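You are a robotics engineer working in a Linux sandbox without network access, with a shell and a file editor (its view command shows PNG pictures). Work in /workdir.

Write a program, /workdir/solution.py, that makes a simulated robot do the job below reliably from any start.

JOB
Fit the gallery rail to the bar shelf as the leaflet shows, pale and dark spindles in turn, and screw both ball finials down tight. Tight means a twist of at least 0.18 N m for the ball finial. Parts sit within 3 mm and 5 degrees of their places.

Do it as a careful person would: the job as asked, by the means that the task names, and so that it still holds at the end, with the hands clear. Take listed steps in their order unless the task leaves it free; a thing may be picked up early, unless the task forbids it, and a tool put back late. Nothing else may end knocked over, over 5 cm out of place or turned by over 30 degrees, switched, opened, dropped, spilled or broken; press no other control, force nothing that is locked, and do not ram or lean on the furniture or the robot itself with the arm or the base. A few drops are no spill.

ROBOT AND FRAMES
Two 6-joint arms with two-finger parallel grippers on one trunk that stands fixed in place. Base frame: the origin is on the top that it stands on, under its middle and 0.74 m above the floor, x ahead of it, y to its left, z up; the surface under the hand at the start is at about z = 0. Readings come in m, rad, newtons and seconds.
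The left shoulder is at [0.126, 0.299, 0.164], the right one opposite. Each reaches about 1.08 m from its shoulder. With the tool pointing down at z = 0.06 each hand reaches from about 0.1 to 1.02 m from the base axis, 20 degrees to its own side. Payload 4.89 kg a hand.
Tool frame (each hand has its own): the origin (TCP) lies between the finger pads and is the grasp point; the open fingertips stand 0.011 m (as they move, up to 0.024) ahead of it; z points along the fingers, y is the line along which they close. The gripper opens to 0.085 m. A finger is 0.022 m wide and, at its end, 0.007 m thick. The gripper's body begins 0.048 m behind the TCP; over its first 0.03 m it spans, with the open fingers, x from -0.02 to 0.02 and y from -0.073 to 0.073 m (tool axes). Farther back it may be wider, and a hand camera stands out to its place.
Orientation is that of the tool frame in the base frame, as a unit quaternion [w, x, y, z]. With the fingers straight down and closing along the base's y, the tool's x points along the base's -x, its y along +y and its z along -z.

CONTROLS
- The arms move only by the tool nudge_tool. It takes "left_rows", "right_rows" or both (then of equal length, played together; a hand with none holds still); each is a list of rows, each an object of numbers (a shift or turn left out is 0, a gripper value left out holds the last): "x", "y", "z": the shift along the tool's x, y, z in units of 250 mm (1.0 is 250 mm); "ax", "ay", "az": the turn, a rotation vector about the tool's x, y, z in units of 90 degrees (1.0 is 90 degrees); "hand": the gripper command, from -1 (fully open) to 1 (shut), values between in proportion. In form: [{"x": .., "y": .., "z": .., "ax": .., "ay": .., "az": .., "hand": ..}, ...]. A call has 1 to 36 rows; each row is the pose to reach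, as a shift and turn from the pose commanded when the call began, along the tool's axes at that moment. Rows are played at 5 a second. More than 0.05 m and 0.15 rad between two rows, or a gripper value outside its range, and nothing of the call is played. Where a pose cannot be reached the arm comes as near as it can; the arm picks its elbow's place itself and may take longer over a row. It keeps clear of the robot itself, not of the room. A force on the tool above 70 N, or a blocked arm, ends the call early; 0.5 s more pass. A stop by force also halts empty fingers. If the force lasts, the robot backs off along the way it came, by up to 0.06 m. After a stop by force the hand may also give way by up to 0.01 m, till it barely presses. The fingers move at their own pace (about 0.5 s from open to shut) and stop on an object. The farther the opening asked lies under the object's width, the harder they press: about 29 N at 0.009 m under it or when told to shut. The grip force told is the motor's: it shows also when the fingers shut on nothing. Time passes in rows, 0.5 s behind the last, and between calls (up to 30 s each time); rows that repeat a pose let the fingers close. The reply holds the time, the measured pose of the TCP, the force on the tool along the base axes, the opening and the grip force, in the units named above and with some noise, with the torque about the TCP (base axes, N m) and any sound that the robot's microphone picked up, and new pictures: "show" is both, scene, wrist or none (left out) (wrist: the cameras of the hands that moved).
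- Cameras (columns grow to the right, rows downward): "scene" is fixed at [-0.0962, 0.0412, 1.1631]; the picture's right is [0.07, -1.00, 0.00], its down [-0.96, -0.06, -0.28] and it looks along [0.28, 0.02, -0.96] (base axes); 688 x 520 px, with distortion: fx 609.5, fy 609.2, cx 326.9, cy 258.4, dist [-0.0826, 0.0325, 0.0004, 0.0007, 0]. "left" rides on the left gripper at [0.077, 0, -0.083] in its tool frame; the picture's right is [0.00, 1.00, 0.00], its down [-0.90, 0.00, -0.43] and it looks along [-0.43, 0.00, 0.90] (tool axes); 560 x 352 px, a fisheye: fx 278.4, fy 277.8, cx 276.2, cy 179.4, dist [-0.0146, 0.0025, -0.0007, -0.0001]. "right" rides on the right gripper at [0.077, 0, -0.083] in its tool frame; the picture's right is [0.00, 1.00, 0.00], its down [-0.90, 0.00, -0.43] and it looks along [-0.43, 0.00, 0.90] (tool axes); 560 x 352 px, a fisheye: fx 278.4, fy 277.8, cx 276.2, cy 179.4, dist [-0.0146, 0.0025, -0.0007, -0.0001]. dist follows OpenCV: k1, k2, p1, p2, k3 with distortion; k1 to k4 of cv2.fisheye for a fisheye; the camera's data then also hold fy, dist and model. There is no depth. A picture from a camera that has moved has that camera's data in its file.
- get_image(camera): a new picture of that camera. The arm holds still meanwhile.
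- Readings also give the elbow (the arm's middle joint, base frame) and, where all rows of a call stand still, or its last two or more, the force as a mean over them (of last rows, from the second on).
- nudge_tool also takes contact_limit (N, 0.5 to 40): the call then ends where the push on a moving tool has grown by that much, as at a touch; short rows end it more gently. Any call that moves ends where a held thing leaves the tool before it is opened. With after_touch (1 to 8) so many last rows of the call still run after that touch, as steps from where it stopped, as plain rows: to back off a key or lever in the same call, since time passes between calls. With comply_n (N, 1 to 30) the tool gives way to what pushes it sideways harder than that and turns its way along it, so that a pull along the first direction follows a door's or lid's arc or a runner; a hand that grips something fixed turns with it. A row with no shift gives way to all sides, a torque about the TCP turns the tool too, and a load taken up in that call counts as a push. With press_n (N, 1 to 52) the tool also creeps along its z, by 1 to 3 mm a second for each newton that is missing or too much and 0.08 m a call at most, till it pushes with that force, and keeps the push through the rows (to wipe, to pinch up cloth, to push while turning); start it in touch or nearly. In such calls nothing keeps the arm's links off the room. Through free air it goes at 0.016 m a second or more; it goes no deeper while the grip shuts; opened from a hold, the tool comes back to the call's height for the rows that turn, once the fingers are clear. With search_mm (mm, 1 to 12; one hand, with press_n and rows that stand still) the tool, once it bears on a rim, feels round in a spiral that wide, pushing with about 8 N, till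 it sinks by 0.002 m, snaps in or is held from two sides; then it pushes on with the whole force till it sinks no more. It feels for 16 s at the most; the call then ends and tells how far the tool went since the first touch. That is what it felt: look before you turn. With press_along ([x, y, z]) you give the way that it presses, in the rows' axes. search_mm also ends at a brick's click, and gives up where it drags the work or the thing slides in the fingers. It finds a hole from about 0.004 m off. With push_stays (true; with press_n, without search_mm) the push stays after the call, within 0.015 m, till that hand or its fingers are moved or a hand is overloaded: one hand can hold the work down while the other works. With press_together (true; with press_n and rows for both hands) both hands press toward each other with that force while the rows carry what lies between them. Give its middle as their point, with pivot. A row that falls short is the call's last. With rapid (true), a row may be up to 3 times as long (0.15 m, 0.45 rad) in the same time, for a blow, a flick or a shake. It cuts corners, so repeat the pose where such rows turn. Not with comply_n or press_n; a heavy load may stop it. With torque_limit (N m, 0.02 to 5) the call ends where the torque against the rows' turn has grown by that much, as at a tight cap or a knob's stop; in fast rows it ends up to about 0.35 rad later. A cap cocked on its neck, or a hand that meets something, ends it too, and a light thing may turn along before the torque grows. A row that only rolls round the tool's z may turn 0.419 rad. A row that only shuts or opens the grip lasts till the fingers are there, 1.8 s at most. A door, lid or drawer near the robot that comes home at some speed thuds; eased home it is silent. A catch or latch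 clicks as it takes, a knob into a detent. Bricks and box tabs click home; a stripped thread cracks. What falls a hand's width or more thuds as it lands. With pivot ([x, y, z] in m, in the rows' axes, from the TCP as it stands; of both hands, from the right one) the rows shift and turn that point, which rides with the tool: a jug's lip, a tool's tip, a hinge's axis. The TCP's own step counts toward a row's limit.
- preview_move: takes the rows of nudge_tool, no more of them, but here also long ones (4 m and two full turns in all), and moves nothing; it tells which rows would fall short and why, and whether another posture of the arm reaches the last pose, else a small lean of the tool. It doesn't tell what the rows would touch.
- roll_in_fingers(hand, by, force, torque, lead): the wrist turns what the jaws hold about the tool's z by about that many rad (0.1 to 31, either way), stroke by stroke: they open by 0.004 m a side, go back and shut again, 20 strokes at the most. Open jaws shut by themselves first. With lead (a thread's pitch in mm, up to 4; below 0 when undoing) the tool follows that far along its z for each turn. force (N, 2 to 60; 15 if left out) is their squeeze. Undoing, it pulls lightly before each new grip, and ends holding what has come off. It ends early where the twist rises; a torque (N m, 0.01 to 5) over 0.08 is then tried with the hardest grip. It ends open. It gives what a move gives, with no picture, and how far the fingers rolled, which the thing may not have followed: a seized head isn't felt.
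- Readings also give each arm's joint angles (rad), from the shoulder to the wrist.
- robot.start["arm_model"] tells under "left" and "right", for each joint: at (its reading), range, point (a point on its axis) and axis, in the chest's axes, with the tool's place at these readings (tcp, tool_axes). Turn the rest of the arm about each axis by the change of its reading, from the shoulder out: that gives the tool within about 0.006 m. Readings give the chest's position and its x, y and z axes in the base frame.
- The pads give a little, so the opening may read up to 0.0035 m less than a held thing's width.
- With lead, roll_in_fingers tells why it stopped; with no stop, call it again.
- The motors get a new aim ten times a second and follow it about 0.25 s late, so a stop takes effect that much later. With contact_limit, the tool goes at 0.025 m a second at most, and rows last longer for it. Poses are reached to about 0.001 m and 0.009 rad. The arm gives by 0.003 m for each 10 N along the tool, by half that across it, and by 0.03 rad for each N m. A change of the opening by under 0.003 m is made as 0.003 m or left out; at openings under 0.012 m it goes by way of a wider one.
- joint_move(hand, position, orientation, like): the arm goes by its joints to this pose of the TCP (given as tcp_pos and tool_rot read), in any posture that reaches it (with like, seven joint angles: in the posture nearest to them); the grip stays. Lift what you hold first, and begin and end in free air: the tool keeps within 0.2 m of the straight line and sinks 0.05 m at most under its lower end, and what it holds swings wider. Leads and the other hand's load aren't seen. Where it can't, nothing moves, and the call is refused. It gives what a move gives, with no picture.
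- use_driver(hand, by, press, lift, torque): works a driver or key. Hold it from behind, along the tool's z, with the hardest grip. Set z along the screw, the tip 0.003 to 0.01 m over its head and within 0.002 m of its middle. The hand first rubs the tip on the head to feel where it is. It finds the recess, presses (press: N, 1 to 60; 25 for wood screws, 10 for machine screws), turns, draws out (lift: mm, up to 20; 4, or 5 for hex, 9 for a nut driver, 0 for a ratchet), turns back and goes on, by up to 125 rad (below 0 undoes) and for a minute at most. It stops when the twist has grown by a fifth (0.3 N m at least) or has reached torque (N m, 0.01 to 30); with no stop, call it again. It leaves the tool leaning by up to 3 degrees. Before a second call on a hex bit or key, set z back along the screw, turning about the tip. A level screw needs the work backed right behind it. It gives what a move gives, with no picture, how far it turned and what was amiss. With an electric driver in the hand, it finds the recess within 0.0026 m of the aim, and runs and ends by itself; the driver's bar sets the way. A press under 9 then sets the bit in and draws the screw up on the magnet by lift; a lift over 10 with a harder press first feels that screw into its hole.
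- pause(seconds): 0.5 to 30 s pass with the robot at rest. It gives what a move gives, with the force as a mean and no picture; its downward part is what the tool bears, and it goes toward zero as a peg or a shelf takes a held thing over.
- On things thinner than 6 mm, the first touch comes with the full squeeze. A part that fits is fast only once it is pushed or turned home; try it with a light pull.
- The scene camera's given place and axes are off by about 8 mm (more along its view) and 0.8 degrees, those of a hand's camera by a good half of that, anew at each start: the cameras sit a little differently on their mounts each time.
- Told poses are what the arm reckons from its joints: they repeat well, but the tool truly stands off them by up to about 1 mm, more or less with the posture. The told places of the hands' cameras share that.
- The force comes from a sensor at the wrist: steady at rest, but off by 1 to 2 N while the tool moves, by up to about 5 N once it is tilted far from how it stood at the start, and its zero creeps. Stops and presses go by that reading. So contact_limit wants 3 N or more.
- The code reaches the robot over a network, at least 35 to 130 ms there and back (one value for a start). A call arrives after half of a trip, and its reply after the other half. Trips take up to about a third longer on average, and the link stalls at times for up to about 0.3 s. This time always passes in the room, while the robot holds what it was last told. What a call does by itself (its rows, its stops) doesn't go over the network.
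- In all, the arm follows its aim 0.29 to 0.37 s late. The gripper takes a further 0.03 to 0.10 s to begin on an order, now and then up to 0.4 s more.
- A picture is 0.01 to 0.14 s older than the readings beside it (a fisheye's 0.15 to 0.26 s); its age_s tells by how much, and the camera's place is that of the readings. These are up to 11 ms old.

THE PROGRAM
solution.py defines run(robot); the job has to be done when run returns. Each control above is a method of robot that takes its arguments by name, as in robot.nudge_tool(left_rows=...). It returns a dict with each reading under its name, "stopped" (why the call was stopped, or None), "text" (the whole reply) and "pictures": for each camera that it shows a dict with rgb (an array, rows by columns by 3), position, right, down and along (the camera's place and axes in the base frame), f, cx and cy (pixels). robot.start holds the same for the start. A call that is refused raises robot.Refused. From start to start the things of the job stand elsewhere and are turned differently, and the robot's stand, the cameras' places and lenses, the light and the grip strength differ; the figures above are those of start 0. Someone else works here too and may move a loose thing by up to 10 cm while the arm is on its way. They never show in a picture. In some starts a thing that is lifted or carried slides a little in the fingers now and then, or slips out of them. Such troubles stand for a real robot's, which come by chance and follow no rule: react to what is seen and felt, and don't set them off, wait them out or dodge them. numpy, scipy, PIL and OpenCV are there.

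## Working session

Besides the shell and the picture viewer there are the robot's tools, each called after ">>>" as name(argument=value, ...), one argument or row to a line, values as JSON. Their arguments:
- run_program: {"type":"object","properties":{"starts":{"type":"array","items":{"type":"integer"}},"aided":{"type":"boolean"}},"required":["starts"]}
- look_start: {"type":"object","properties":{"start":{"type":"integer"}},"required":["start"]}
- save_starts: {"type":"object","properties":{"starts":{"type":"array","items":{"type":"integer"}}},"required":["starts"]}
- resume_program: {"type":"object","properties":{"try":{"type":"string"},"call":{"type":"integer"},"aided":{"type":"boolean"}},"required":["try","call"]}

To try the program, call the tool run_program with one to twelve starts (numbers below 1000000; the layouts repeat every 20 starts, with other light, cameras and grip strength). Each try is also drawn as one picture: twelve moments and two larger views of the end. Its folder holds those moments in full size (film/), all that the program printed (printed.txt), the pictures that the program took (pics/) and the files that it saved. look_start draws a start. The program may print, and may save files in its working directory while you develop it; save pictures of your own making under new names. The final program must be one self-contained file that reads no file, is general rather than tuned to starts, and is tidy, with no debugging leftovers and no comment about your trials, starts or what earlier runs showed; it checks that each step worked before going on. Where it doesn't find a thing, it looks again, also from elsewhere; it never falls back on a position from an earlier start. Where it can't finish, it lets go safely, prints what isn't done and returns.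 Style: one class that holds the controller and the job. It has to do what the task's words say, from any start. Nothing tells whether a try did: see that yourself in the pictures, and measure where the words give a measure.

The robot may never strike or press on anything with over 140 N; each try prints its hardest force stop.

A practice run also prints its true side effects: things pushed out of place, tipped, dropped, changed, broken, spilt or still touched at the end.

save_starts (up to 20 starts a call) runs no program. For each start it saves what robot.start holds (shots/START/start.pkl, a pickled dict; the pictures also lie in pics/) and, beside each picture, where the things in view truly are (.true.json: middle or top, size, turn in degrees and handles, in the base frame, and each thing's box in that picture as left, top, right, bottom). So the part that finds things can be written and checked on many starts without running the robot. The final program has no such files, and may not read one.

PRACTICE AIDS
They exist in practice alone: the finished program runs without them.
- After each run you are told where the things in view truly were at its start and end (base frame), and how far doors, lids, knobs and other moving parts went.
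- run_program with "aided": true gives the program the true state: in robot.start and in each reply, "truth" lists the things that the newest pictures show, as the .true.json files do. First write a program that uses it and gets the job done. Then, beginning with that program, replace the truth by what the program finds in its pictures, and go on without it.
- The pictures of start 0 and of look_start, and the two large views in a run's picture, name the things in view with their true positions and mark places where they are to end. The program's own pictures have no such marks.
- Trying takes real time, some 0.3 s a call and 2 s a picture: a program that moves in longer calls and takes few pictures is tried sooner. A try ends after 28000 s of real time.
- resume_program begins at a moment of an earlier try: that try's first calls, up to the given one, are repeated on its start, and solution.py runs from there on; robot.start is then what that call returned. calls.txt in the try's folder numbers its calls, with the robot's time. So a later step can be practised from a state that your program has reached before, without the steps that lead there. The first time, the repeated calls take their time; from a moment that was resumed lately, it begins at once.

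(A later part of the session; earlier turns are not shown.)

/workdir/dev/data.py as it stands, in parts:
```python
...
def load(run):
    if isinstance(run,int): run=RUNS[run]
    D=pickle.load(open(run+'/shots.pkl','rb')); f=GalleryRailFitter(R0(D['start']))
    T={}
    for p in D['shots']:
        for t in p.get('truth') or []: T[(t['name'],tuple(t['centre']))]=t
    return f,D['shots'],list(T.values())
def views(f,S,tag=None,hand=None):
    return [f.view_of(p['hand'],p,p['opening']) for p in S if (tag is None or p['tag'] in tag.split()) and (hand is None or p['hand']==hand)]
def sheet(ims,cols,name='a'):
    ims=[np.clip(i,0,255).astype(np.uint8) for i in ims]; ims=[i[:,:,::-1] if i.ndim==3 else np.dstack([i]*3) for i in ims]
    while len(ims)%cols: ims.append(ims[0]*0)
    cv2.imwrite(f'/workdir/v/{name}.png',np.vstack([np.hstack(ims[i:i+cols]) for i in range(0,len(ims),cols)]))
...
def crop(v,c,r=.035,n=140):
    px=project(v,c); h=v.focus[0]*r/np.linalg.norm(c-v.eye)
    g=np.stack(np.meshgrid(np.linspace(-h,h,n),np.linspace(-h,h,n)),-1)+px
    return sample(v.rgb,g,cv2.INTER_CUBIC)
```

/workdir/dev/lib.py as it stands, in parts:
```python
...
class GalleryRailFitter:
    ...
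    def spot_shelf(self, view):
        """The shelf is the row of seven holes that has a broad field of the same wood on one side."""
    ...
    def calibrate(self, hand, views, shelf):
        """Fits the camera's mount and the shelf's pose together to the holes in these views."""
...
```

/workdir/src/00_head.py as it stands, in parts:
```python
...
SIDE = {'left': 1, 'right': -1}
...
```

```bash
cd /workdir && cat dev/mk.sh dev/dbg.py dev/data.py dev/t.py dev/x_common.py dev/mock.py
```

```text
#!/bin/bash
# mk.sh experiment.py -> solution.py (dev build);  lib.py = importable copy
cd /workdir; cat src/[0-8]*.py > dev/lib.py; cat dev/lib.py dev/dbg.py $(for f in "$@"; do echo dev/$f; done) > solution.py


import pickle, time, traceback
np.set_printoptions(precision=4, suppress=True, linewidth=220)
RESUME = None
class Dev(GalleryRailFitter):
    def __init__(self, robot):
        self.logf = open('log.txt', 'w'); self.shots = []; self.ncall = 0; self.tag = ''
        if RESUME:
            self.__dict__.update(pickle.load(open('/workdir/runs/' + RESUME, 'rb'))); self.robot = robot; self.state.update(robot.start)
        else:
            self.start0 = dict(robot.start); super().__init__(robot)
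    def log(self, *a):
        print('[%d %.0f]' % (self.ncall, self.state['time_s']), *a, file=self.logf, flush=True)
    def call(self, control, **k):
        self.ncall += 1
        r = super().call(control, **k)
        if r.get('stopped'): self.log('STOPPED', control, r['stopped'])
        for key in r:
            if 'short' in key or 'sound' in key or 'heard' in key: self.log('NOTE', key, r[key])
        return r
    def view_of(self, hand, picture, opening):
        self.shots.append(dict(picture, hand=hand, opening=opening, tag=self.tag, truth=self.state.get('truth'), call=self.ncall,
                               mount=self.mount[hand], told=self.told_mount[hand]))
        return super().view_of(hand, picture, opening)
    def checkpoint(self, name):
        self.log('CHECKPOINT', name, self.ncall)
        pickle.dump({k: v for k, v in self.__dict__.items() if k not in ('robot', 'logf', 'shots')} | dict(start0=self.start0), open('cp_%s.pkl' % name, 'wb'))
    def save(self):
        st = self.start0
        pickle.dump(dict(start=st, shots=self.shots), open('shots.pkl', 'wb'))
def run(robot):
    d = Dev(robot); t0 = time.time()
    try: experiment(d)
    except Exception: d.log(traceback.format_exc()); print('EXC')
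    d.log('real', time.time() - t0); d.save()
import glob,pickle,re,numpy as np,cv2
from lib import *
np.set_printoptions(precision=4, suppress=True, linewidth=220)
RUNS=sorted(glob.glob('/workdir/runs/008_*')+glob.glob('/workdir/runs/009_*')+glob.glob('/workdir/runs/010_*'),key=lambda r:int(r.split('start')[-1])%20)
class R0:
    def __init__(s,st): s.start=st
def load(run):
    if isinstance(run,int): run=RUNS[run]
    D=pickle.load(open(run+'/shots.pkl','rb')); f=GalleryRailFitter(R0(D['start']))
    T={}
    for p in D['shots']:
        for t in p.get('truth') or []: T[(t['name'],tuple(t['centre']))]=t
    return f,D['shots'],list(T.values())
def views(f,S,tag=None,hand=None):
    return [f.view_of(p['hand'],p,p['opening']) for p in S if (tag is None or p['tag'] in tag.split()) and (hand is None or p['hand']==hand)]
def sheet(ims,cols,name='a'):
    ims=[np.clip(i,0,255).astype(np.uint8) for i in ims]; ims=[i[:,:,::-1] if i.ndim==3 else np.dstack([i]*3) for i in ims]
    while len(ims)%cols: ims.append(ims[0]*0)
    cv2.imwrite(f'/workdir/v/{name}.png',np.vstack([np.hstack(ims[i:i+cols]) for i in range(0,len(ims),cols)]))
def cal(n):
    f,S,T=load(n); f.sh={}
    for hand in SIDE:
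        f.sh[hand]=f.spot_shelf(views(f,S,'over',hand)[0]); f.calibrate(hand,views(f,S,'over cal',hand),f.sh[hand])
    f.shelf=f.sh['left']
    return f,S,T
def crop(v,c,r=.035,n=140):
    px=project(v,c); h=v.focus[0]*r/np.linalg.norm(c-v.eye)
    g=np.stack(np.meshgrid(np.linspace(-h,h,n),np.linspace(-h,h,n)),-1)+px
    return sample(v.rgb,g,cv2.INTER_CUBIC)
from data import *
import time,sys
for n in range(20):
    f,S,T=cal(n); V=[f.read(v) for v in views(f,S,'parts')]
    sh=box(f.on_shelf(f.shelf,0,.055,-.017),f.shelf.axes,[.39,.16,.034]); sh.material='wood'
    s='%d'%n; t0=time.time()
    for k in ('post','finial'):
        K=KINDS[k]; f.tried=[]; F=f.detect(K,V,np.array([.23,-.28,0]),.19,[sh] if k=='post' else [],2)
        for t in [t for t in T if t['name']==K.name]:
            p=min(F,key=lambda p:np.linalg.norm(p.middle-t['centre']),default=None)
            if p is None: s+=' | none'; continue
            tilt=np.arccos(p.axis[2] if k=='finial' else abs(p.axis[2]))/DEG
            s+=' | %s %.1f %.1f %.1f t%d/%d m%.2f'%(k[0],*((p.middle-t['centre'])*1000),tilt,t['tilt'],p.match)
        s+=str([round(float(p.match),2) for p in f.tried if p.match<=.5])
    print(s,'%.1fs'%(time.time()-t0))
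FLIP=np.diag([-1.,1,-1])
def tool_at(place,paxes,g,spin):
    axes=paxes@turn(spin*Z)@turn(g.lean*Y)@FLIP
    return place+paxes[:,2]*g.height-axes@g.pad,axes
def balls_of(kind,place,axis):
    pr=KINDS[kind].profile; hs=np.arange(0.004,pr[-1,0],0.006)
    return np.column_stack([place+hs[:,None]*axis,np.minimum(np.interp(hs,*pr.T),np.minimum(hs,pr[-1,0]-hs))])
def line(d,hand,place,axes,back):
    qs=[d.posture(hand,place+back*t,axes) for t in np.linspace(0,1,int(np.linalg.norm(back)/.015)+2)]
    return None if any(q is None for q in qs) else np.array(qs)
def best_spin(d,hand,place,paxes,g,opening,up,ignore,load=None):
    out=[]
    for spin in np.arange(0,360,15)*DEG:
        p,a=tool_at(place,paxes,g,spin); qs=line(d,hand,p,a,up*Z)
        if qs is None: continue
        room=d.clearance(hand,qs,opening,load,ignore).min()
        if room>0: out.append((d.effort(hand,qs[-1])*.002-min(room,.012),spin,p,a,qs[-1]))
    return min(out,key=lambda o:o[0]) if out else None
def setup(d,hands=('left','right')):
    d.raise_arms(); d.sh={}
    for hand in hands:
        s=SIDE[hand]; d.park(OTHER[hand]); d.tag='over'
        vs=[d.look(hand,np.array([.21,.05,.03]),[np.array([.24,.05,.42])],[X,-X])]
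        sh=d.spot_shelf(vs[0]); d.tag='cal'
        for e,dn in (([.03,0,.21],X),([.06,-.08*s,.21],s*Y),([.14,0,.2],-X),([.04,.1*s,.21],-s*Y)):
            v=d.look(hand,sh.place,[sh.place+e+Z*k*.03 for k in range(3)],[dn])
            if v: vs.append(v)
        d.log(hand,d.calibrate(hand,vs,sh),sh.place); d.sh[hand]=sh; note(d)
    d.shelf=sh
def note(d):
    if not hasattr(d,'T'): d.T={}
    for p in d.shots:
        for t in p.get('truth') or []: d.T[(t['name'],tuple(t['centre']))]=t
def room_from_truth(d):
    del d.things['unseen']; parts=[]
    for i,t in enumerate(d.T.values()):
        n=t['name']; c=np.array(t['centre'])
        if n=='yellow duster': d.things[n]=[rod(c-[.05,0,0],c+[.05,0,0],.06)]; continue
        if 'yaw' not in t: continue
        ax=turn(t['yaw']*DEG*Z)
        if n=='bar shelf':
            d.things['shelf']=[box([c[0],c[1],.017],ax,[.39,.16,.034])]
            for k in(-1,1): d.things['stud%d'%k]=[rod(d.on_shelf(d.shelf,k*STUD_AT),d.on_shelf(d.shelf,k*STUD_AT,0,.082),.003)]
        elif n=='peg board': d.things[n]=[box([c[0],c[1],.0045],ax,[.14,.12,.009])]
        elif n=='gallery rail leaflet': d.things['leaflet']=[box(c,ax,t['size'])]
        elif n in('spindle block','rail rest','hand rail'): d.things[n]=[box(c,ax,t['size'])]
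        else:
            kind=n.split()[-1]; L=t['size'][2]
            p=Item(name=n+str(i),kind=kind,place=c-Z*L/2,axes=np.eye(3),tilt=t['tilt']); parts.append(p)
            d.things[p.name]=[rod(p.place,p.place+Z*(L-.008),t['size'][0]/2)]
    return parts
def st(d,hand,what=''):
    p,a=d.pose(hand); d.log(what,'pos',p*1000,'F',d.force(hand),'M',np.array(d.state[hand+'_moment']),'w',d.width(hand),'gf',d.state[hand+'_gripper_force'])
def pick(d,hand,part,g,lift=.04):
    op=KINDS[part.kind].width+.018
    b=best_spin(d,hand,part.place,part.axes,g,op,.05,[part.name])
    if b is None: return False
    _,spin,p,a,q=b
    d.travel(hand,q,opening=op); d.play(hand,d.straight(hand,p,step=.015)+[(p,a)]); d.grip(hand,0.0); st(d,hand,'gripped')
    d.opening[hand]=d.width(hand)
    p2,a2=d.pose(hand); del d.things[part.name]
    lp=a2.T@(part.place-p2); la=a2.T@part.axes[:,2]; lp[1]=0; la[1]=0
    d.load[hand]=Item(kind=part.kind,place=lp,axis=unit(la),balls=balls_of(part.kind,lp,unit(la)),g=g)
    d.slide(hand,p+Z*lift,step=.015); st(d,hand,'lifted'); return True
def over(d,hand,foot,up,ignore):
    L=d.load[hand]; b=best_spin(d,hand,foot,np.eye(3),L.g,KINDS[L.kind].width+.014,up,ignore)
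    _,spin,p,a,q=b
    a=turn(np.cross(a@L.axis,Z))@a; p=foot-a@L.place
    d.travel(hand,d.posture(hand,p+up*Z,a),settle=1); return p,a
def release(d,hand,name,foot):
    L=d.load[hand]; d.grip(hand,KINDS[L.kind].width+.014); d.load[hand]=None
    d.slide(hand,d.aim[hand][0]+Z*.06,step=.02)
    d.things[name]=[rod(foot,foot+Z*(KINDS[L.kind].profile[-1,0]-.008),.009)]

def search(d,hand,n=10,mm=4):
    a=d.aim[hand][1]
    r=d.call('nudge_tool',**{hand+'_rows':[{}]*5},press_n=n,search_mm=mm,press_along=list(map(float,a.T@-Z))); d.aim[hand]=d.pose(hand)
    d.log([l for l in r['text'].split('\n') if 'since the first' in l]); st(d,hand,'searched')
import pickle, numpy as np, sys
from lib import *
class Mock:
    """kinematic stand-in"""
    class Refused(Exception): pass
    def __init__(s,n):
        s.start=pickle.load(open(f'/workdir/shots/{n}/start.pkl','rb')); s.st=dict(s.start); s.f=GalleryRailFitter(s); s.t=0; s.calls=0
    def nudge_tool(s,left_rows=None,right_rows=None,**k):
        for h,rows in(('left',left_rows),('right',right_rows)):
            if not rows: continue
            assert len(rows)<=36
            p,R=s.f.pose(h); lp,lR=p,R
            for r in rows:
                P=p+R@np.array([r.get(a,0) for a in'xyz'])*.25; Q=R@turn(np.array([r.get(a,0) for a in('ax','ay','az')])*np.pi/2)
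                assert np.linalg.norm(P-lp)<.05 and np.linalg.norm(turn_of(lR.T@Q))<.15,(np.linalg.norm(P-lp),np.linalg.norm(turn_of(lR.T@Q)))
                lp,lR=P,Q
                if 'hand' in r: s.st[h+'_gripper_width']=(1-r['hand'])*.0425
            q=s.f.posture(h,P,Q)
            if q is None: print('mock: no ik',h,P); q=s.f.joints(h)
            x,y,z,w=Rotation.from_matrix(Q).as_quat()
            s.st.update({h+'_tcp_pos':list(P),h+'_tool_rot':[w,x,y,z],h+'_joint angles':np.insert(q,2,0)}); s.t+=len(rows)*.2+.7
        s.st['time_s']=s.t; s.f.state.update(s.st); s.calls+=1
        return dict(s.st,stopped=None)
    def get_image(s,camera): return dict(s.st,stopped=None)
```

```bash
cd /workdir && cat dev/e12.py; ls runs; ls runs/012_start9 shots/0 start0/pics; cat shots/0/pics/*scene.true.json | head -c 5000
```

```text
RESUME='012_start9/cp_looked.pkl'
def experiment(d):
    hand='left'
    ax=turn(-2*DEG*Z)@turn(21*DEG*Y); d.things['leaflet']=[box(np.array([.406,-.275,0])+ax@[.08,0,.143],ax,[.16,.42,.286])]
    for h in SIDE:
        d.sh[h].place=d.sh[h].place+[-.0013,-.0014,0]; d.sh[h].axes=turn(-.003*Z)@d.sh[h].axes
    d.sh['left'].axes=d.sh['right'].axes
    sh=d.sh[hand]
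    posts=[p for p in d.parts if p.kind=='post']
    for n,part in enumerate(posts):
        pick(d,hand,part,Item(lean=0,height=.047,pad=np.array([0,0,.008])))
        if n==1:
            foot=np.array([.36,.06,0]); p,a=over(d,hand,foot+Z*.001,.04,[])
            d.slide(hand,p-Z*.003,step=.004,contact_limit=4); st(d,hand,'set'); release(d,hand,part.name,foot); part.place=foot
            d.park('left'); hand='right'; sh=d.sh[hand]; pick(d,hand,part,Item(lean=0,height=.047,pad=np.array([0,0,.008])))
        k=1-2*n; foot=d.on_shelf(sh,k*STUD_AT)
        p,a=over(d,hand,foot,.11,['shelf','stud%d'%k]); d.tag='heldpost'; d.shoot(hand)
        d.slide(hand,p+Z*.07,step=.004,contact_limit=4); left=d.pose(hand)[0]-p; d.log('left',left*1000)
        if left[2]>.08: search(d,hand); d.log('left',(d.pose(hand)[0]-p)*1000)
        if .06<d.pose(hand)[0][2]-p[2]<.08: search(d,hand,10,2); d.log('left',(d.pose(hand)[0]-p)*1000)
        for i in range(1):
            q=d.aim[hand][0].copy(); q[2]=p[2]-.002
            s=d.slide(hand,q,step=.004,contact_limit=12,comply_n=2); st(d,hand,'down'); d.log('left',(d.pose(hand)[0]-p)*1000, turn_of(d.pose(hand)[1]@a.T)/DEG)
            d.aim[hand]=d.pose(hand)
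        release(d,hand,'post%d'%k,foot)
    d.checkpoint('posts')
    # rail
    c=np.array([.381,.412,.021]); ax=turn(-86*DEG*Z)
    d.tag='rail'
    for k in (): d.look(hand,c+ax[:,0]*k*.15,[c+ax[:,0]*k*.13+[0,0,h] for h in (.14,.17,.2,.25)])
    name=[n for n in d.things if 'hand rail' in n][0]
    best=None
    for lean in (0,15,-15,25,-25):
        for flip in (0,np.pi):
            a=ax@turn(flip*Z)@turn(lean*DEG*Y)@FLIP
            p=c-a[:,2]*(finger_reach(.024)-.005+.011*abs(np.sin(lean*DEG))*0); qs=line(d,hand,p,a,.05*Z)
            if qs is not None and d.clearance(hand,qs,.045,None,[name,'rail rest']).min()>0 and best is None: best=(p,a,qs[-1],lean,flip)
    p,a,q,lean,flip=best; d.log('rail',lean,flip)
    d.travel(hand,q,opening=.045); d.play(hand,d.straight(hand,p,step=.015)+[(p,a)]); d.grip(hand,0.); st(d,hand,'gripped'); d.opening[hand]=d.width(hand)
    p,a=d.pose(hand); del d.things[name]
    lp=a.T@(c-p); lp[1]=0; la=a.T@ax[:,0]; la[1]=0; la=unit(la)
    d.load[hand]=Item(place=lp,axis=la,balls=np.array([[*(lp+la*t),.012] for t in np.arange(-.18,.181,.015)]))
    d.slide(hand,p+Z*.12,step=.02); st(d,hand,'lifted'); d.tag='heldrail'; d.shoot(hand)
    a2=sh.axes@ax.T@a; mid=d.on_shelf(sh,0,0,.067); p2=mid-a2@lp
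    d.travel(hand,d.posture(hand,p2+Z*.06,a2),settle=1); d.shoot(hand); d.rail=(p2,a2)
    d.log([t for t in d.state['truth'] if t['name']=='hand rail'])
    d.checkpoint('railover')
    hand='right'; p,a=d.rail; sh=d.sh[hand]
    def tr():
        d.tag='r'; d.shoot(hand); d.log([(t['centre'],t['yaw'],t['tilt'],t['foot_top_z']) for t in d.state['truth'] if t['name']=='hand rail'])
    def where(w): st(d,hand,w); d.log('left',(d.pose(hand)[0]-p)*1000, turn_of(d.pose(hand)[1]@a.T)/DEG); tr()
    def wiggle(n):
        p0,a0=d.aim[hand]
        ps=[(p0+np.array([x,y,0])*.001,turn(w*.5*DEG*Z)@a0) for x,y,w in ((0,0,0),(1,0,0),(0,1,0),(-1,0,0),(0,-1,0),(0,0,1),(1,0,1),(-1,0,1),(0,0,-1),(1,0,-1),(-1,0,-1),(0,0,0)) for _ in range(2)]
        d.play(hand,ps,press_n=n,press_along=list(map(float,a0.T@-Z)))
    for i,(off,yaw) in enumerate((((1,0),0),((0,0),.5),((1,1),-.5),((2,0),0),((1,0),0),((0,0),.5),((1,1),-.5),((0,0),0))):
        o=np.array([*off,0])/1000; a2=turn(yaw*DEG*Z)@a
        d.log('--- off',off,yaw)
        if i: d.slide(hand,d.aim[hand][0]*[1,1,0]+Z*(p[2]+.032),step=.008)
        d.play(hand,d.straight(hand,p+o+Z*.032,a2)+[(p+o+Z*.032,a2)]*2)
        d.slide(hand,p+o-Z*.002,step=.004,contact_limit=5); where('down')
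        for k in range(2):
            if d.pose(hand)[0][2]-p[2]>.002:
                search(d,hand,10,2) if i<4 else wiggle(8)
                where('after')
    d.grip(hand,.04); d.load[hand]=None; d.slide(hand,d.aim[hand][0]+Z*.06); tr()
    d.things['rail']=[box(d.on_shelf(sh,0,0,.067),sh.axes,RAIL_SIZE)]
    d.checkpoint('rail')
    d.park('right'); hand='left'; sh=d.sh[hand]
    part=[p for p in d.parts if p.kind=='finial' and p.tilt==0][0]
    pick(d,hand,part,Item(lean=0,height=.021,pad=np.array([0,0,.014])))
    foot=d.on_shelf(sh,STUD_AT,0,.074)+[-.0005,-.0005,0]
    p,a=over(d,hand,foot,.03,['rail','stud1','post1']); 
    def tr():
        d.tag='f'; d.shoot(hand); d.log([(t['centre'],t['yaw'],t['tilt']) for t in d.state['truth'] if 'finial' in t['name'] and t['centre'][2]>.1], d.joints(hand)[5])
    tr(); d.slide(hand,p,step=.004,contact_limit=4); where('down')
    if d.pose(hand)[0][2]-p[2]>.0102: search(d,hand,8,3); where('searched')
    for k in range(3):
        r=d.call('roll_in_fingers',hand=hand,by=6.28,lead=1.0,torque=.25); d.aim[hand]=d.pose(hand)
        d.log([l for l in r['text'].split('\n') if not l.startswith(('left_','right_','chest','time'))]); where('rolled')
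002_start1
003_start13
004_start13
005_start13
005_start33
006_start13
007_start13
008_start16
008_start4
009_start105
009_start126
009_start147
009_start168
009_start189
009_start20
009_start41
009_start62
009_start83
010_start210
010_start231
010_start252
010_start273
010_start294
010_start315
010_start337
010_start358
010_start379
011_start9
012_start9
013_start9
014_start9
015_start9
016_start9
017_start9
018_start400
018_start401
018_start402
018_start403
018_start405
018_start406
018_start408
018_start410
018_start413
018_start414
019_start400
020_start401
020_start402
020_start403
020_start405
020_start406
020_start408
020_start410
020_start413
runs/012_start9:
calls.txt
cp_looked.pkl
cp_spindles.pkl
film.png
log.txt
printed.txt
shots.pkl
solution.py

shots/0:
pics
start.pkl

start0/pics:
000_left.json
000_left.png
000_right.json
000_right.png
000_scene.json
000_scene.png
{"time_s": 0.0, "things": [{"name": "bar shelf", "centre": [0.251, 0.053, 0.06], "size": [0.39, 0.16, 0.119], "yaw": -94.0, "tilt": 0, "foot_top_z": [0.0, 0.119], "box": [221, 213, 429, 320]}, {"name": "pale spindle", "centre": [0.19, 0.49, 0.053], "size": [0.018, 0.018, 0.083], "yaw": -90.0, "tilt": 0, "foot_top_z": [0.011, 0.094], "box": [88, 267, 108, 283]}, {"name": "dark spindle", "centre": [0.25, 0.49, 0.053], "size": [0.018, 0.018, 0.083], "yaw": -90.0, "tilt": 0, "foot_top_z": [0.011, 0.094], "box": [94, 237, 113, 255]}, {"name": "pale spindle", "centre": [0.19, 0.44, 0.053], "size": [0.018, 0.018, 0.083], "yaw": -90.0, "tilt": 0, "foot_top_z": [0.011, 0.094], "box": [115, 269, 132, 285]}, {"name": "dark spindle", "centre": [0.25, 0.44, 0.053], "size": [0.018, 0.018, 0.083], "yaw": -90.0, "tilt": 0, "foot_top_z": [0.011, 0.094], "box": [121, 239, 138, 257]}, {"name": "pale spindle", "centre":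 [0.19, 0.39, 0.053], "size": [0.018, 0.018, 0.083], "yaw": -90.0, "tilt": 0, "foot_top_z": [0.011, 0.094], "box": [141, 271, 150, 279]}, {"name": "dark spindle", "centre": [0.25, 0.39, 0.053], "size": [0.018, 0.018, 0.083], "yaw": -90.0, "tilt": 0, "foot_top_z": [0.011, 0.094], "box": [146, 241, 161, 258]}, {"name": "pale spindle", "centre": [0.19, 0.34, 0.053], "size": [0.018, 0.018, 0.083], "yaw": -90.0, "tilt": 0, "foot_top_z": [0.011, 0.094]}, {"name": "end post", "centre": [0.212, -0.265, 0.039], "size": [0.023, 0.022, 0.06], "yaw": 110.0, "tilt": 0, "foot_top_z": [0.009, 0.069], "box": [479, 284, 499, 304]}, {"name": "end post", "centre": [0.248, -0.212, 0.039], "size": [0.023, 0.022, 0.06], "yaw": -115.0, "tilt": 0, "foot_top_z": [0.009, 0.069], "box": [452, 264, 471, 284]}, {"name": "hand rail", "centre": [0.387, 0.366, 0.017], "size": [0.38, 0.024, 0.014], "yaw": -100.0, "tilt": 3, "foot_top_z": [0.0, 0.033], "box": [94, 167, 270, 217]}, {"name": "ball finial", "centre": [0.18, -0.155, 0.022], "size": [0.028, 0.028, 0.034], "yaw": 64.0, "tilt": 81, "foot_top_z": [0.0, 0.044], "box": [423, 298, 437, 317]}, {"name": "ball finial", "centre": [0.139, -0.274, 0.017], "size": [0.028, 0.028, 0.034], "yaw": -156.0, "tilt": 0, "foot_top_z": [0.0, 0.034], "box": [483, 325, 498, 340]}, {"name": "gallery rail leaflet", "centre": [0.507, -0.291, 0.133], "size": [0.42, 0.193, 0.265], "yaw": -87.0, "tilt": 0, "foot_top_z": [0.0, 0.265], "box": [395, 69, 648, 209]}, {"name": "rail rest", "centre": [0.348, 0.372, 0.007], "size": [0.224, 0.05, 0.014], "yaw": -82.0, "tilt": 0, "foot_top_z": [0.0, 0.014], "box": [120, 197, 230, 228]}, {"name": "spindle block", "centre": [0.22, 0.415, 0.011], "size": [0.2, 0.12, 0.021], "yaw": -90.0, "tilt": 0, "foot_top_z": [0.0, 0.021], "box": [88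, 236, 198, 294]}]}
```

View /workdir/start0/pics/000_scene.png

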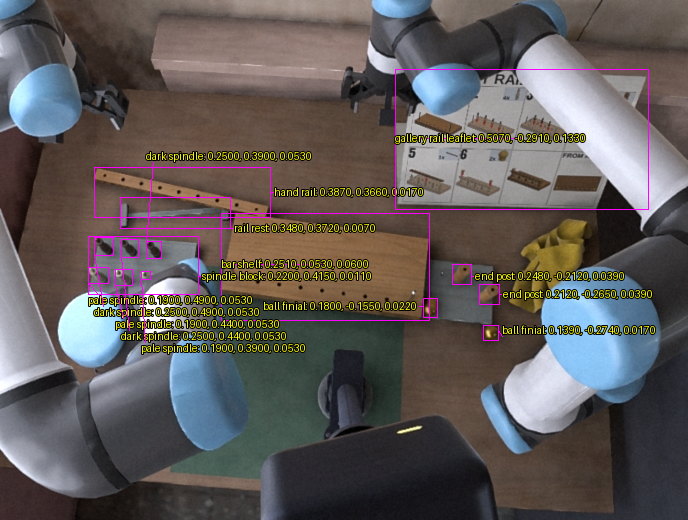

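```bash
cd /workdir/dev && cat > t1.py <<'EOF'
from data import *
for n in range(20):
    f,S,T=load(n)
    s='%2d'%n
    for nm in ('bar shelf','hand rail','rail rest','spindle block','peg board','gallery rail leaflet','yellow duster'):
        t=[t for t in T if t['name']==nm]
        if t: t=t[0]; s+=' | %s %d %d %d y%s t%s'%(nm.split()[-1][:4],*(np.array(t['centre'])*1000),t.get('yaw'),t.get('tilt'))
    print(s)
    s='   '
    for t in T:
        if t['name'] in('end post','ball finial'): s+=' | %s %d %d %d t%d'%(t['name'][-6:],*(np.array(t['centre'])*1000),t['tilt'])
    print(s)
print(set(t['name'] for t in T), [(p['tag'],p['hand']) for p in S])
ims=[]
for n in (0,4,17):
    f,S,T=load(n)
    ims+=[v.rgb for v in views(f,S,'spin')[:1]+views(f,S,'rail')[:1]+views(f,S,'parts')[:1]]
sheet(ims,3)
EOF
python t1.py
```

```text
 0 | shel 251 53 60 y-94.0 t0 | rail 387 366 17 y-100.0 t3 | rest 348 372 7 y-82.0 t0 | bloc 220 415 11 y-90.0 t0 | boar 221 -213 12 y-92.0 t0 | leaf 507 -291 133 y-87.0 t0 | dust 306 -410 23 yNone tNone
    | d post 212 -265 39 t0 | d post 248 -212 39 t0 | finial 180 -155 22 t81 | finial 139 -274 17 t0
 1 | shel 221 35 60 y-91.0 t0 | rail 426 419 15 y81.0 t2 | rest 394 368 7 y-88.0 t0 | bloc 270 365 11 y-90.0 t0 | boar 270 -260 12 y-90.0 t0 | leaf 566 -350 133 y-89.0 t0 | dust 356 -460 23 yNone tNone
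    | d post 326 -253 39 t0 | d post 223 -191 39 t0 | finial 276 -198 22 t81 | finial 266 -366 13 t81
 2 | shel 182 46 60 y-93.0 t0 | rail 354 383 21 y-90.0 t0 | rest 354 383 7 y-90.0 t0 | bloc 235 376 11 y-93.0 t0 | boar 220 -260 12 y-90.0 t0 | leaf 508 -335 133 y-94.0 t0 | dust 306 -460 23 yNone tNone
    | d post 317 -320 11 t90 | d post 147 -319 30 t0 | finial 147 -173 13 t81 | finial 243 -174 17 t0
 3 | shel 211 82 60 y-94.0 t0 | rail 371 391 21 y-96.0 t0 | rest 371 391 7 y-96.0 t0 | bloc 220 415 11 y-90.0 t0 | boar 220 -210 12 y-90.0 t0 | leaf 509 -282 133 y-91.0 t0 | dust 306 -410 23 yNone tNone
    | d post 230 -258 39 t0 | d post 228 -126 36 t20 | finial 170 -266 22 t78 | finial 279 -319 13 t81
 4 | shel 168 87 60 y-97.0 t0 | rail 325 378 12 y-88.0 t90 | rest 369 383 7 y-88.0 t0 | bloc 222 418 11 y-88.0 t0 | boar 220 -210 12 y-90.0 t0 | leaf 505 -295 133 y-90.0 t0 | dust 306 -410 23 yNone tNone
    | d post 290 -290 30 t0 | d post 256 -190 39 t0 | finial 176 -211 22 t81 | finial 129 -237 13 t81
 5 | shel 188 96 60 y-92.0 t0 | rail 371 475 21 y79.0 t0 | rest 348 388 7 y-91.0 t0 | bloc 231 425 11 y-95.0 t0 | boar 219 -207 12 y-92.0 t0 | leaf 508 -274 133 y-93.0 t0 | dust 305 -411 22 yNone tNone
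    | d post 307 -118 11 t90 | d post 245 -322 13 t86 | finial 166 -168 22 t79 | finial 152 -288 15 t113
 6 | shel 206 -10 60 y-84.0 t0 | rail 371 364 21 y90.0 t0 | rest 363 298 7 y-86.0 t0 | bloc 234 320 11 y-87.0 t0 | boar 224 -303 12 y-84.0 t0 | leaf 511 -275 133 y-87.0 t0 | dust 305 -510 22 yNone tNone
    | d post 250 -298 39 t0 | d post 227 -425 12 t87 | finial 164 -260 22 t81 | finial 217 -242 22 t81
 7 | shel 165 94 60 y95.0 t0 | rail 394 392 12 y-88.0 t90 | rest 344 322 7 y-92.0 t0 | bloc 235 426 11 y-93.0 t0 | boar 220 -210 12 y-90.0 t0 | leaf 508 -276 133 y-93.0 t0 | dust 306 -410 23 yNone tNone
    | d post 318 -155 11 t90 | d post 256 -219 39 t0 | finial 175 -191 22 t81 | finial 145 -284 13 t80
 8 | shel 215 44 60 y-103.0 t0 | rail 389 405 21 y-89.0 t0 | rest 389 405 7 y-89.0 t0 | bloc 270 365 11 y-90.0 t0 | boar 270 -260 12 y-90.0 t0 | leaf 566 -291 133 y-93.0 t0 | dust 356 -460 23 yNone tNone
    | d post 232 -381 11 t90 | d post 320 -311 39 t0 | finial 240 -225 26 t0 | finial 367 -180 13 t81
 9 | shel 205 94 60 y-88.0 t0 | rail 381 412 21 y-86.0 t0 | rest 381 412 7 y-86.0 t0 | bloc 220 415 11 y-90.0 t0 | boar 215 -209 12 y-86.0 t0 | leaf 503 -275 133 y-92.0 t0 | dust 306 -410 23 yNone tNone
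    | d post 270 -180 39 t0 | d post 259 -267 39 t0 | finial 171 -155 22 t81 | finial 293 -143 17 t0
10 | shel 180 83 60 y-94.0 t0 | rail 360 338 21 y-100.0 t0 | rest 360 338 7 y-100.0 t0 | bloc 237 416 11 y-91.0 t0 | boar 220 -210 12 y-90.0 t0 | leaf 522 -286 133 y-91.0 t0 | dust 306 -410 23 yNone tNone
    | d post 248 -196 39 t0 | d post 269 -277 39 t0 | finial 168 -267 22 t81 | finial 300 -198 13 t81
11 | shel 199 89 60 y-94.0 t0 | rail 351 382 21 y-93.0 t0 | rest 351 382 7 y-93.0 t0 | bloc 227 424 11 y-87.0 t0 | boar 220 -210 12 y-90.0 t0 | leaf 503 -287 133 y-89.0 t0 | dust 306 -410 23 yNone tNone
    | d post 252 -213 39 t0 | d post 206 -279 39 t0 | finial 150 -148 15 t117 | finial 140 -233 17 t0
12 | shel 208 44 60 y-89.0 t0 | rail 432 436 21 y-103.0 t0 | rest 407 363 7 y-95.0 t0 | bloc 279 387 11 y-90.0 t0 | boar 270 -260 12 y-90.0 t0 | leaf 561 -247 133 y-92.0 t0 | dust 356 -460 23 yNone tNone
    | d post 214 -246 39 t0 | d post 342 -240 30 t0 | finial 184 -192 13 t90 | finial 214 -341 15 t113
13 | shel 227 41 60 y-92.0 t0 | rail 427 374 21 y-106.0 t0 | rest 427 374 7 y-106.0 t0 | bloc 270 365 11 y-90.0 t0 | boar 269 -255 12 y-90.0 t0 | leaf 564 -256 133 y-92.0 t0 | dust 356 -460 23 yNone tNone
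    | d post 307 -191 39 t0 | d post 313 -234 39 t0 | finial 253 -233 22 t78 | finial 279 -346 13 t81
14 | shel 197 98 60 y-96.0 t0 | rail 366 362 21 y-98.0 t0 | rest 366 362 7 y-98.0 t0 | bloc 226 425 11 y-88.0 t0 | boar 220 -210 12 y-90.0 t0 | leaf 509 -296 133 y-88.0 t0 | dust 306 -410 23 yNone tNone
    | d post 148 -158 30 t0 | d post 118 -247 11 t90 | finial 190 -175 26 t0 | finial 312 -171 13 t81
15 | shel 201 37 60 y-83.0 t0 | rail 354 377 21 y-96.0 t0 | rest 354 377 7 y-96.0 t0 | bloc 237 374 11 y-87.0 t0 | boar 220 -260 12 y-90.0 t0 | leaf 494 -305 133 y-89.0 t0 | dust 306 -460 23 yNone tNone
    | d post 254 -386 13 t86 | d post 113 -263 11 t90 | finial 190 -225 26 t0 | finial 307 -233 17 t0
16 | shel 212 57 60 y-104.0 t0 | rail 379 363 17 y84.0 t3 | rest 356 374 7 y-84.0 t0 | bloc 233 423 11 y-93.0 t0 | boar 218 -220 12 y-94.0 t0 | leaf 502 -299 133 y-92.0 t0 | dust 306 -410 23 yNone tNone
    | d post 221 -207 39 t0 | d post 185 -299 30 t0 | finial 197 -157 22 t81 | finial 88 -212 13 t81
17 | shel 225 47 60 y-89.0 t0 | rail 435 338 20 y-109.0 t25 | rest 416 319 7 y-95.0 t0 | bloc 270 365 11 y-90.0 t0 | boar 270 -260 12 y-90.0 t0 | leaf 548 -309 133 y-88.0 t0 | dust 357 -460 23 yNone tNone
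    | d post 327 -193 39 t0 | d post 367 -275 11 t90 | finial 240 -164 16 t162 | finial 274 -367 13 t81
18 | shel 228 41 60 y-91.0 t0 | rail 425 408 17 y103.0 t3 | rest 395 375 7 y-91.0 t0 | bloc 281 371 11 y-91.0 t0 | boar 267 -254 12 y-99.0 t0 | leaf 557 -349 133 y-89.0 t0 | dust 356 -460 23 yNone tNone
    | d post 368 -167 11 t90 | d post 251 -215 39 t0 | finial 237 -289 22 t81 | finial 320 -350 13 t81
19 | shel 185 36 60 y-90.0 t0 | rail 372 361 21 y-89.0 t0 | rest 372 361 7 y-89.0 t0 | bloc 228 387 11 y-89.0 t0 | boar 220 -260 12 y-90.0 t0 | leaf 495 -347 133 y-91.0 t0 | dust 306 -460 23 yNone tNone
    | d post 254 -197 39 t0 | d post 319 -277 11 t90 | finial 170 -205 22 t80 | finial 190 -310 22 t81
{'dark spindle', 'spindle block', 'peg board', 'ball finial', 'pale spindle', 'bar shelf', 'yellow duster', 'end post', 'gallery rail leaflet', 'rail rest', 'hand rail'} [('over', 'left'), ('cal', 'left'), ('cal', 'left'), ('cal', 'left'), ('cal', 'left'), ('parts', 'left'), ('parts', 'left'), ('parts', 'left'), ('over', 'right'), ('cal', 'right'), ('cal', 'right'), ('cal', 'right'), ('cal', 'right'), ('spin', 'right'), ('spin', 'right'), ('rail', 'right'), ('rail', 'right')]
```

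View /workdir/v/a.png

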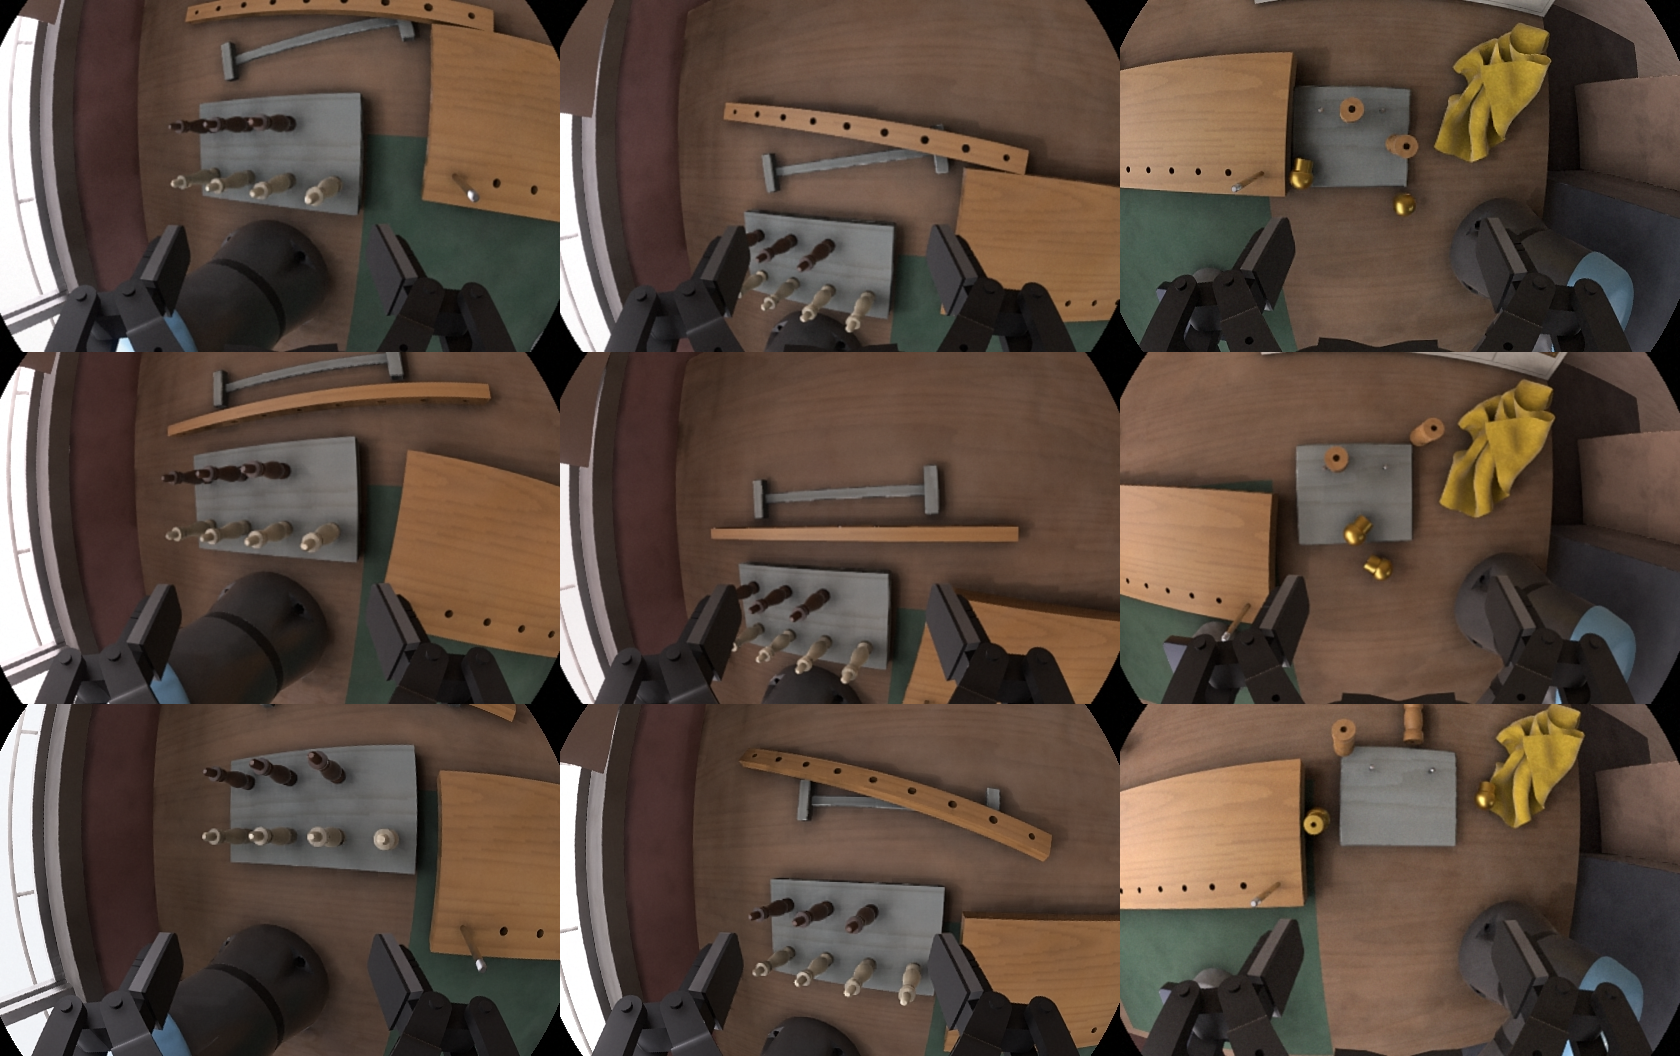

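```bash
cd /workdir/dev
cat > t1.py <<'EOF'
from data import *
f,S,T=load('/workdir/runs/012_start9')
print([(p['tag'],p['hand'][0]) for p in S])
for hand in SIDE:
    sh=f.spot_shelf(views(f,S,'over',hand)[0]); print(f.calibrate(hand,views(f,S,'over cal',hand),sh))
ims=[]
fin=[t for t in T if t['name']=='ball finial']; print(fin)
for v in views(f,S,'fin'):
    for t in fin[:2]:
        c=np.array(t['centre']); 
        if np.linalg.norm(c-v.eye)<.17: ims.append(crop(v,c,.026,260)); print((v.eye-c)*1000)
sheet(ims,4)
EOF
python t1.py
```

```text
[('over', 'l'), ('cal', 'l'), ('cal', 'l'), ('cal', 'l'), ('cal', 'l'), ('over', 'r'), ('cal', 'r'), ('cal', 'r'), ('cal', 'r'), ('cal', 'r'), ('held', 'r'), ('held', 'r'), ('held', 'r'), ('held', 'r'), ('held', 'r'), ('held', 'r'), ('held', 'r'), ('fin', 'l'), ('fin', 'l'), ('fin', 'l'), ('fin', 'l'), ('fin', 'l'), ('fin', 'l'), ('stud', 'l'), ('stud', 'l'), ('stud', 'l'), ('heldpost', 'l')]
(np.float64(0.9981060606060606), array([-0.001 ,  0.0007, -0.0046, -0.0034,  0.0081,  0.003 ,  0.003 ,  0.0047,  0.0006,  0.002 , -0.0005]))
(np.float64(1.0), array([ 0.0039, -0.0005, -0.0043, -0.0026,  0.0114,  0.0029, -0.0027,  0.0051, -0.0005, -0.0032, -0.0002]))
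[{'name': 'ball finial', 'centre': [0.171, -0.155, 0.022], 'size': [0.028, 0.028, 0.034], 'yaw': 130.0, 'tilt': 81, 'foot_top_z': [0.003, 0.041]}, {'name': 'ball finial', 'centre': [0.293, -0.143, 0.017], 'size': [0.028, 0.028, 0.034], 'yaw': -11.0, 'tilt': 0, 'foot_top_z': [0.0, 0.034]}]
[ -0.7888  -1.0539 141.2836]
[ 99.5394 -21.6614 100.6107]
[-22.4606 -33.6614 105.6107]
[ -20.9485 -101.9028  101.1401]
[ -2.5202  81.6496 113.6971]
[ -0.7969  -2.2325 141.0733]
[101.0361 -89.8994  96.2308]
[ -20.9639 -101.8994  101.2308]
```

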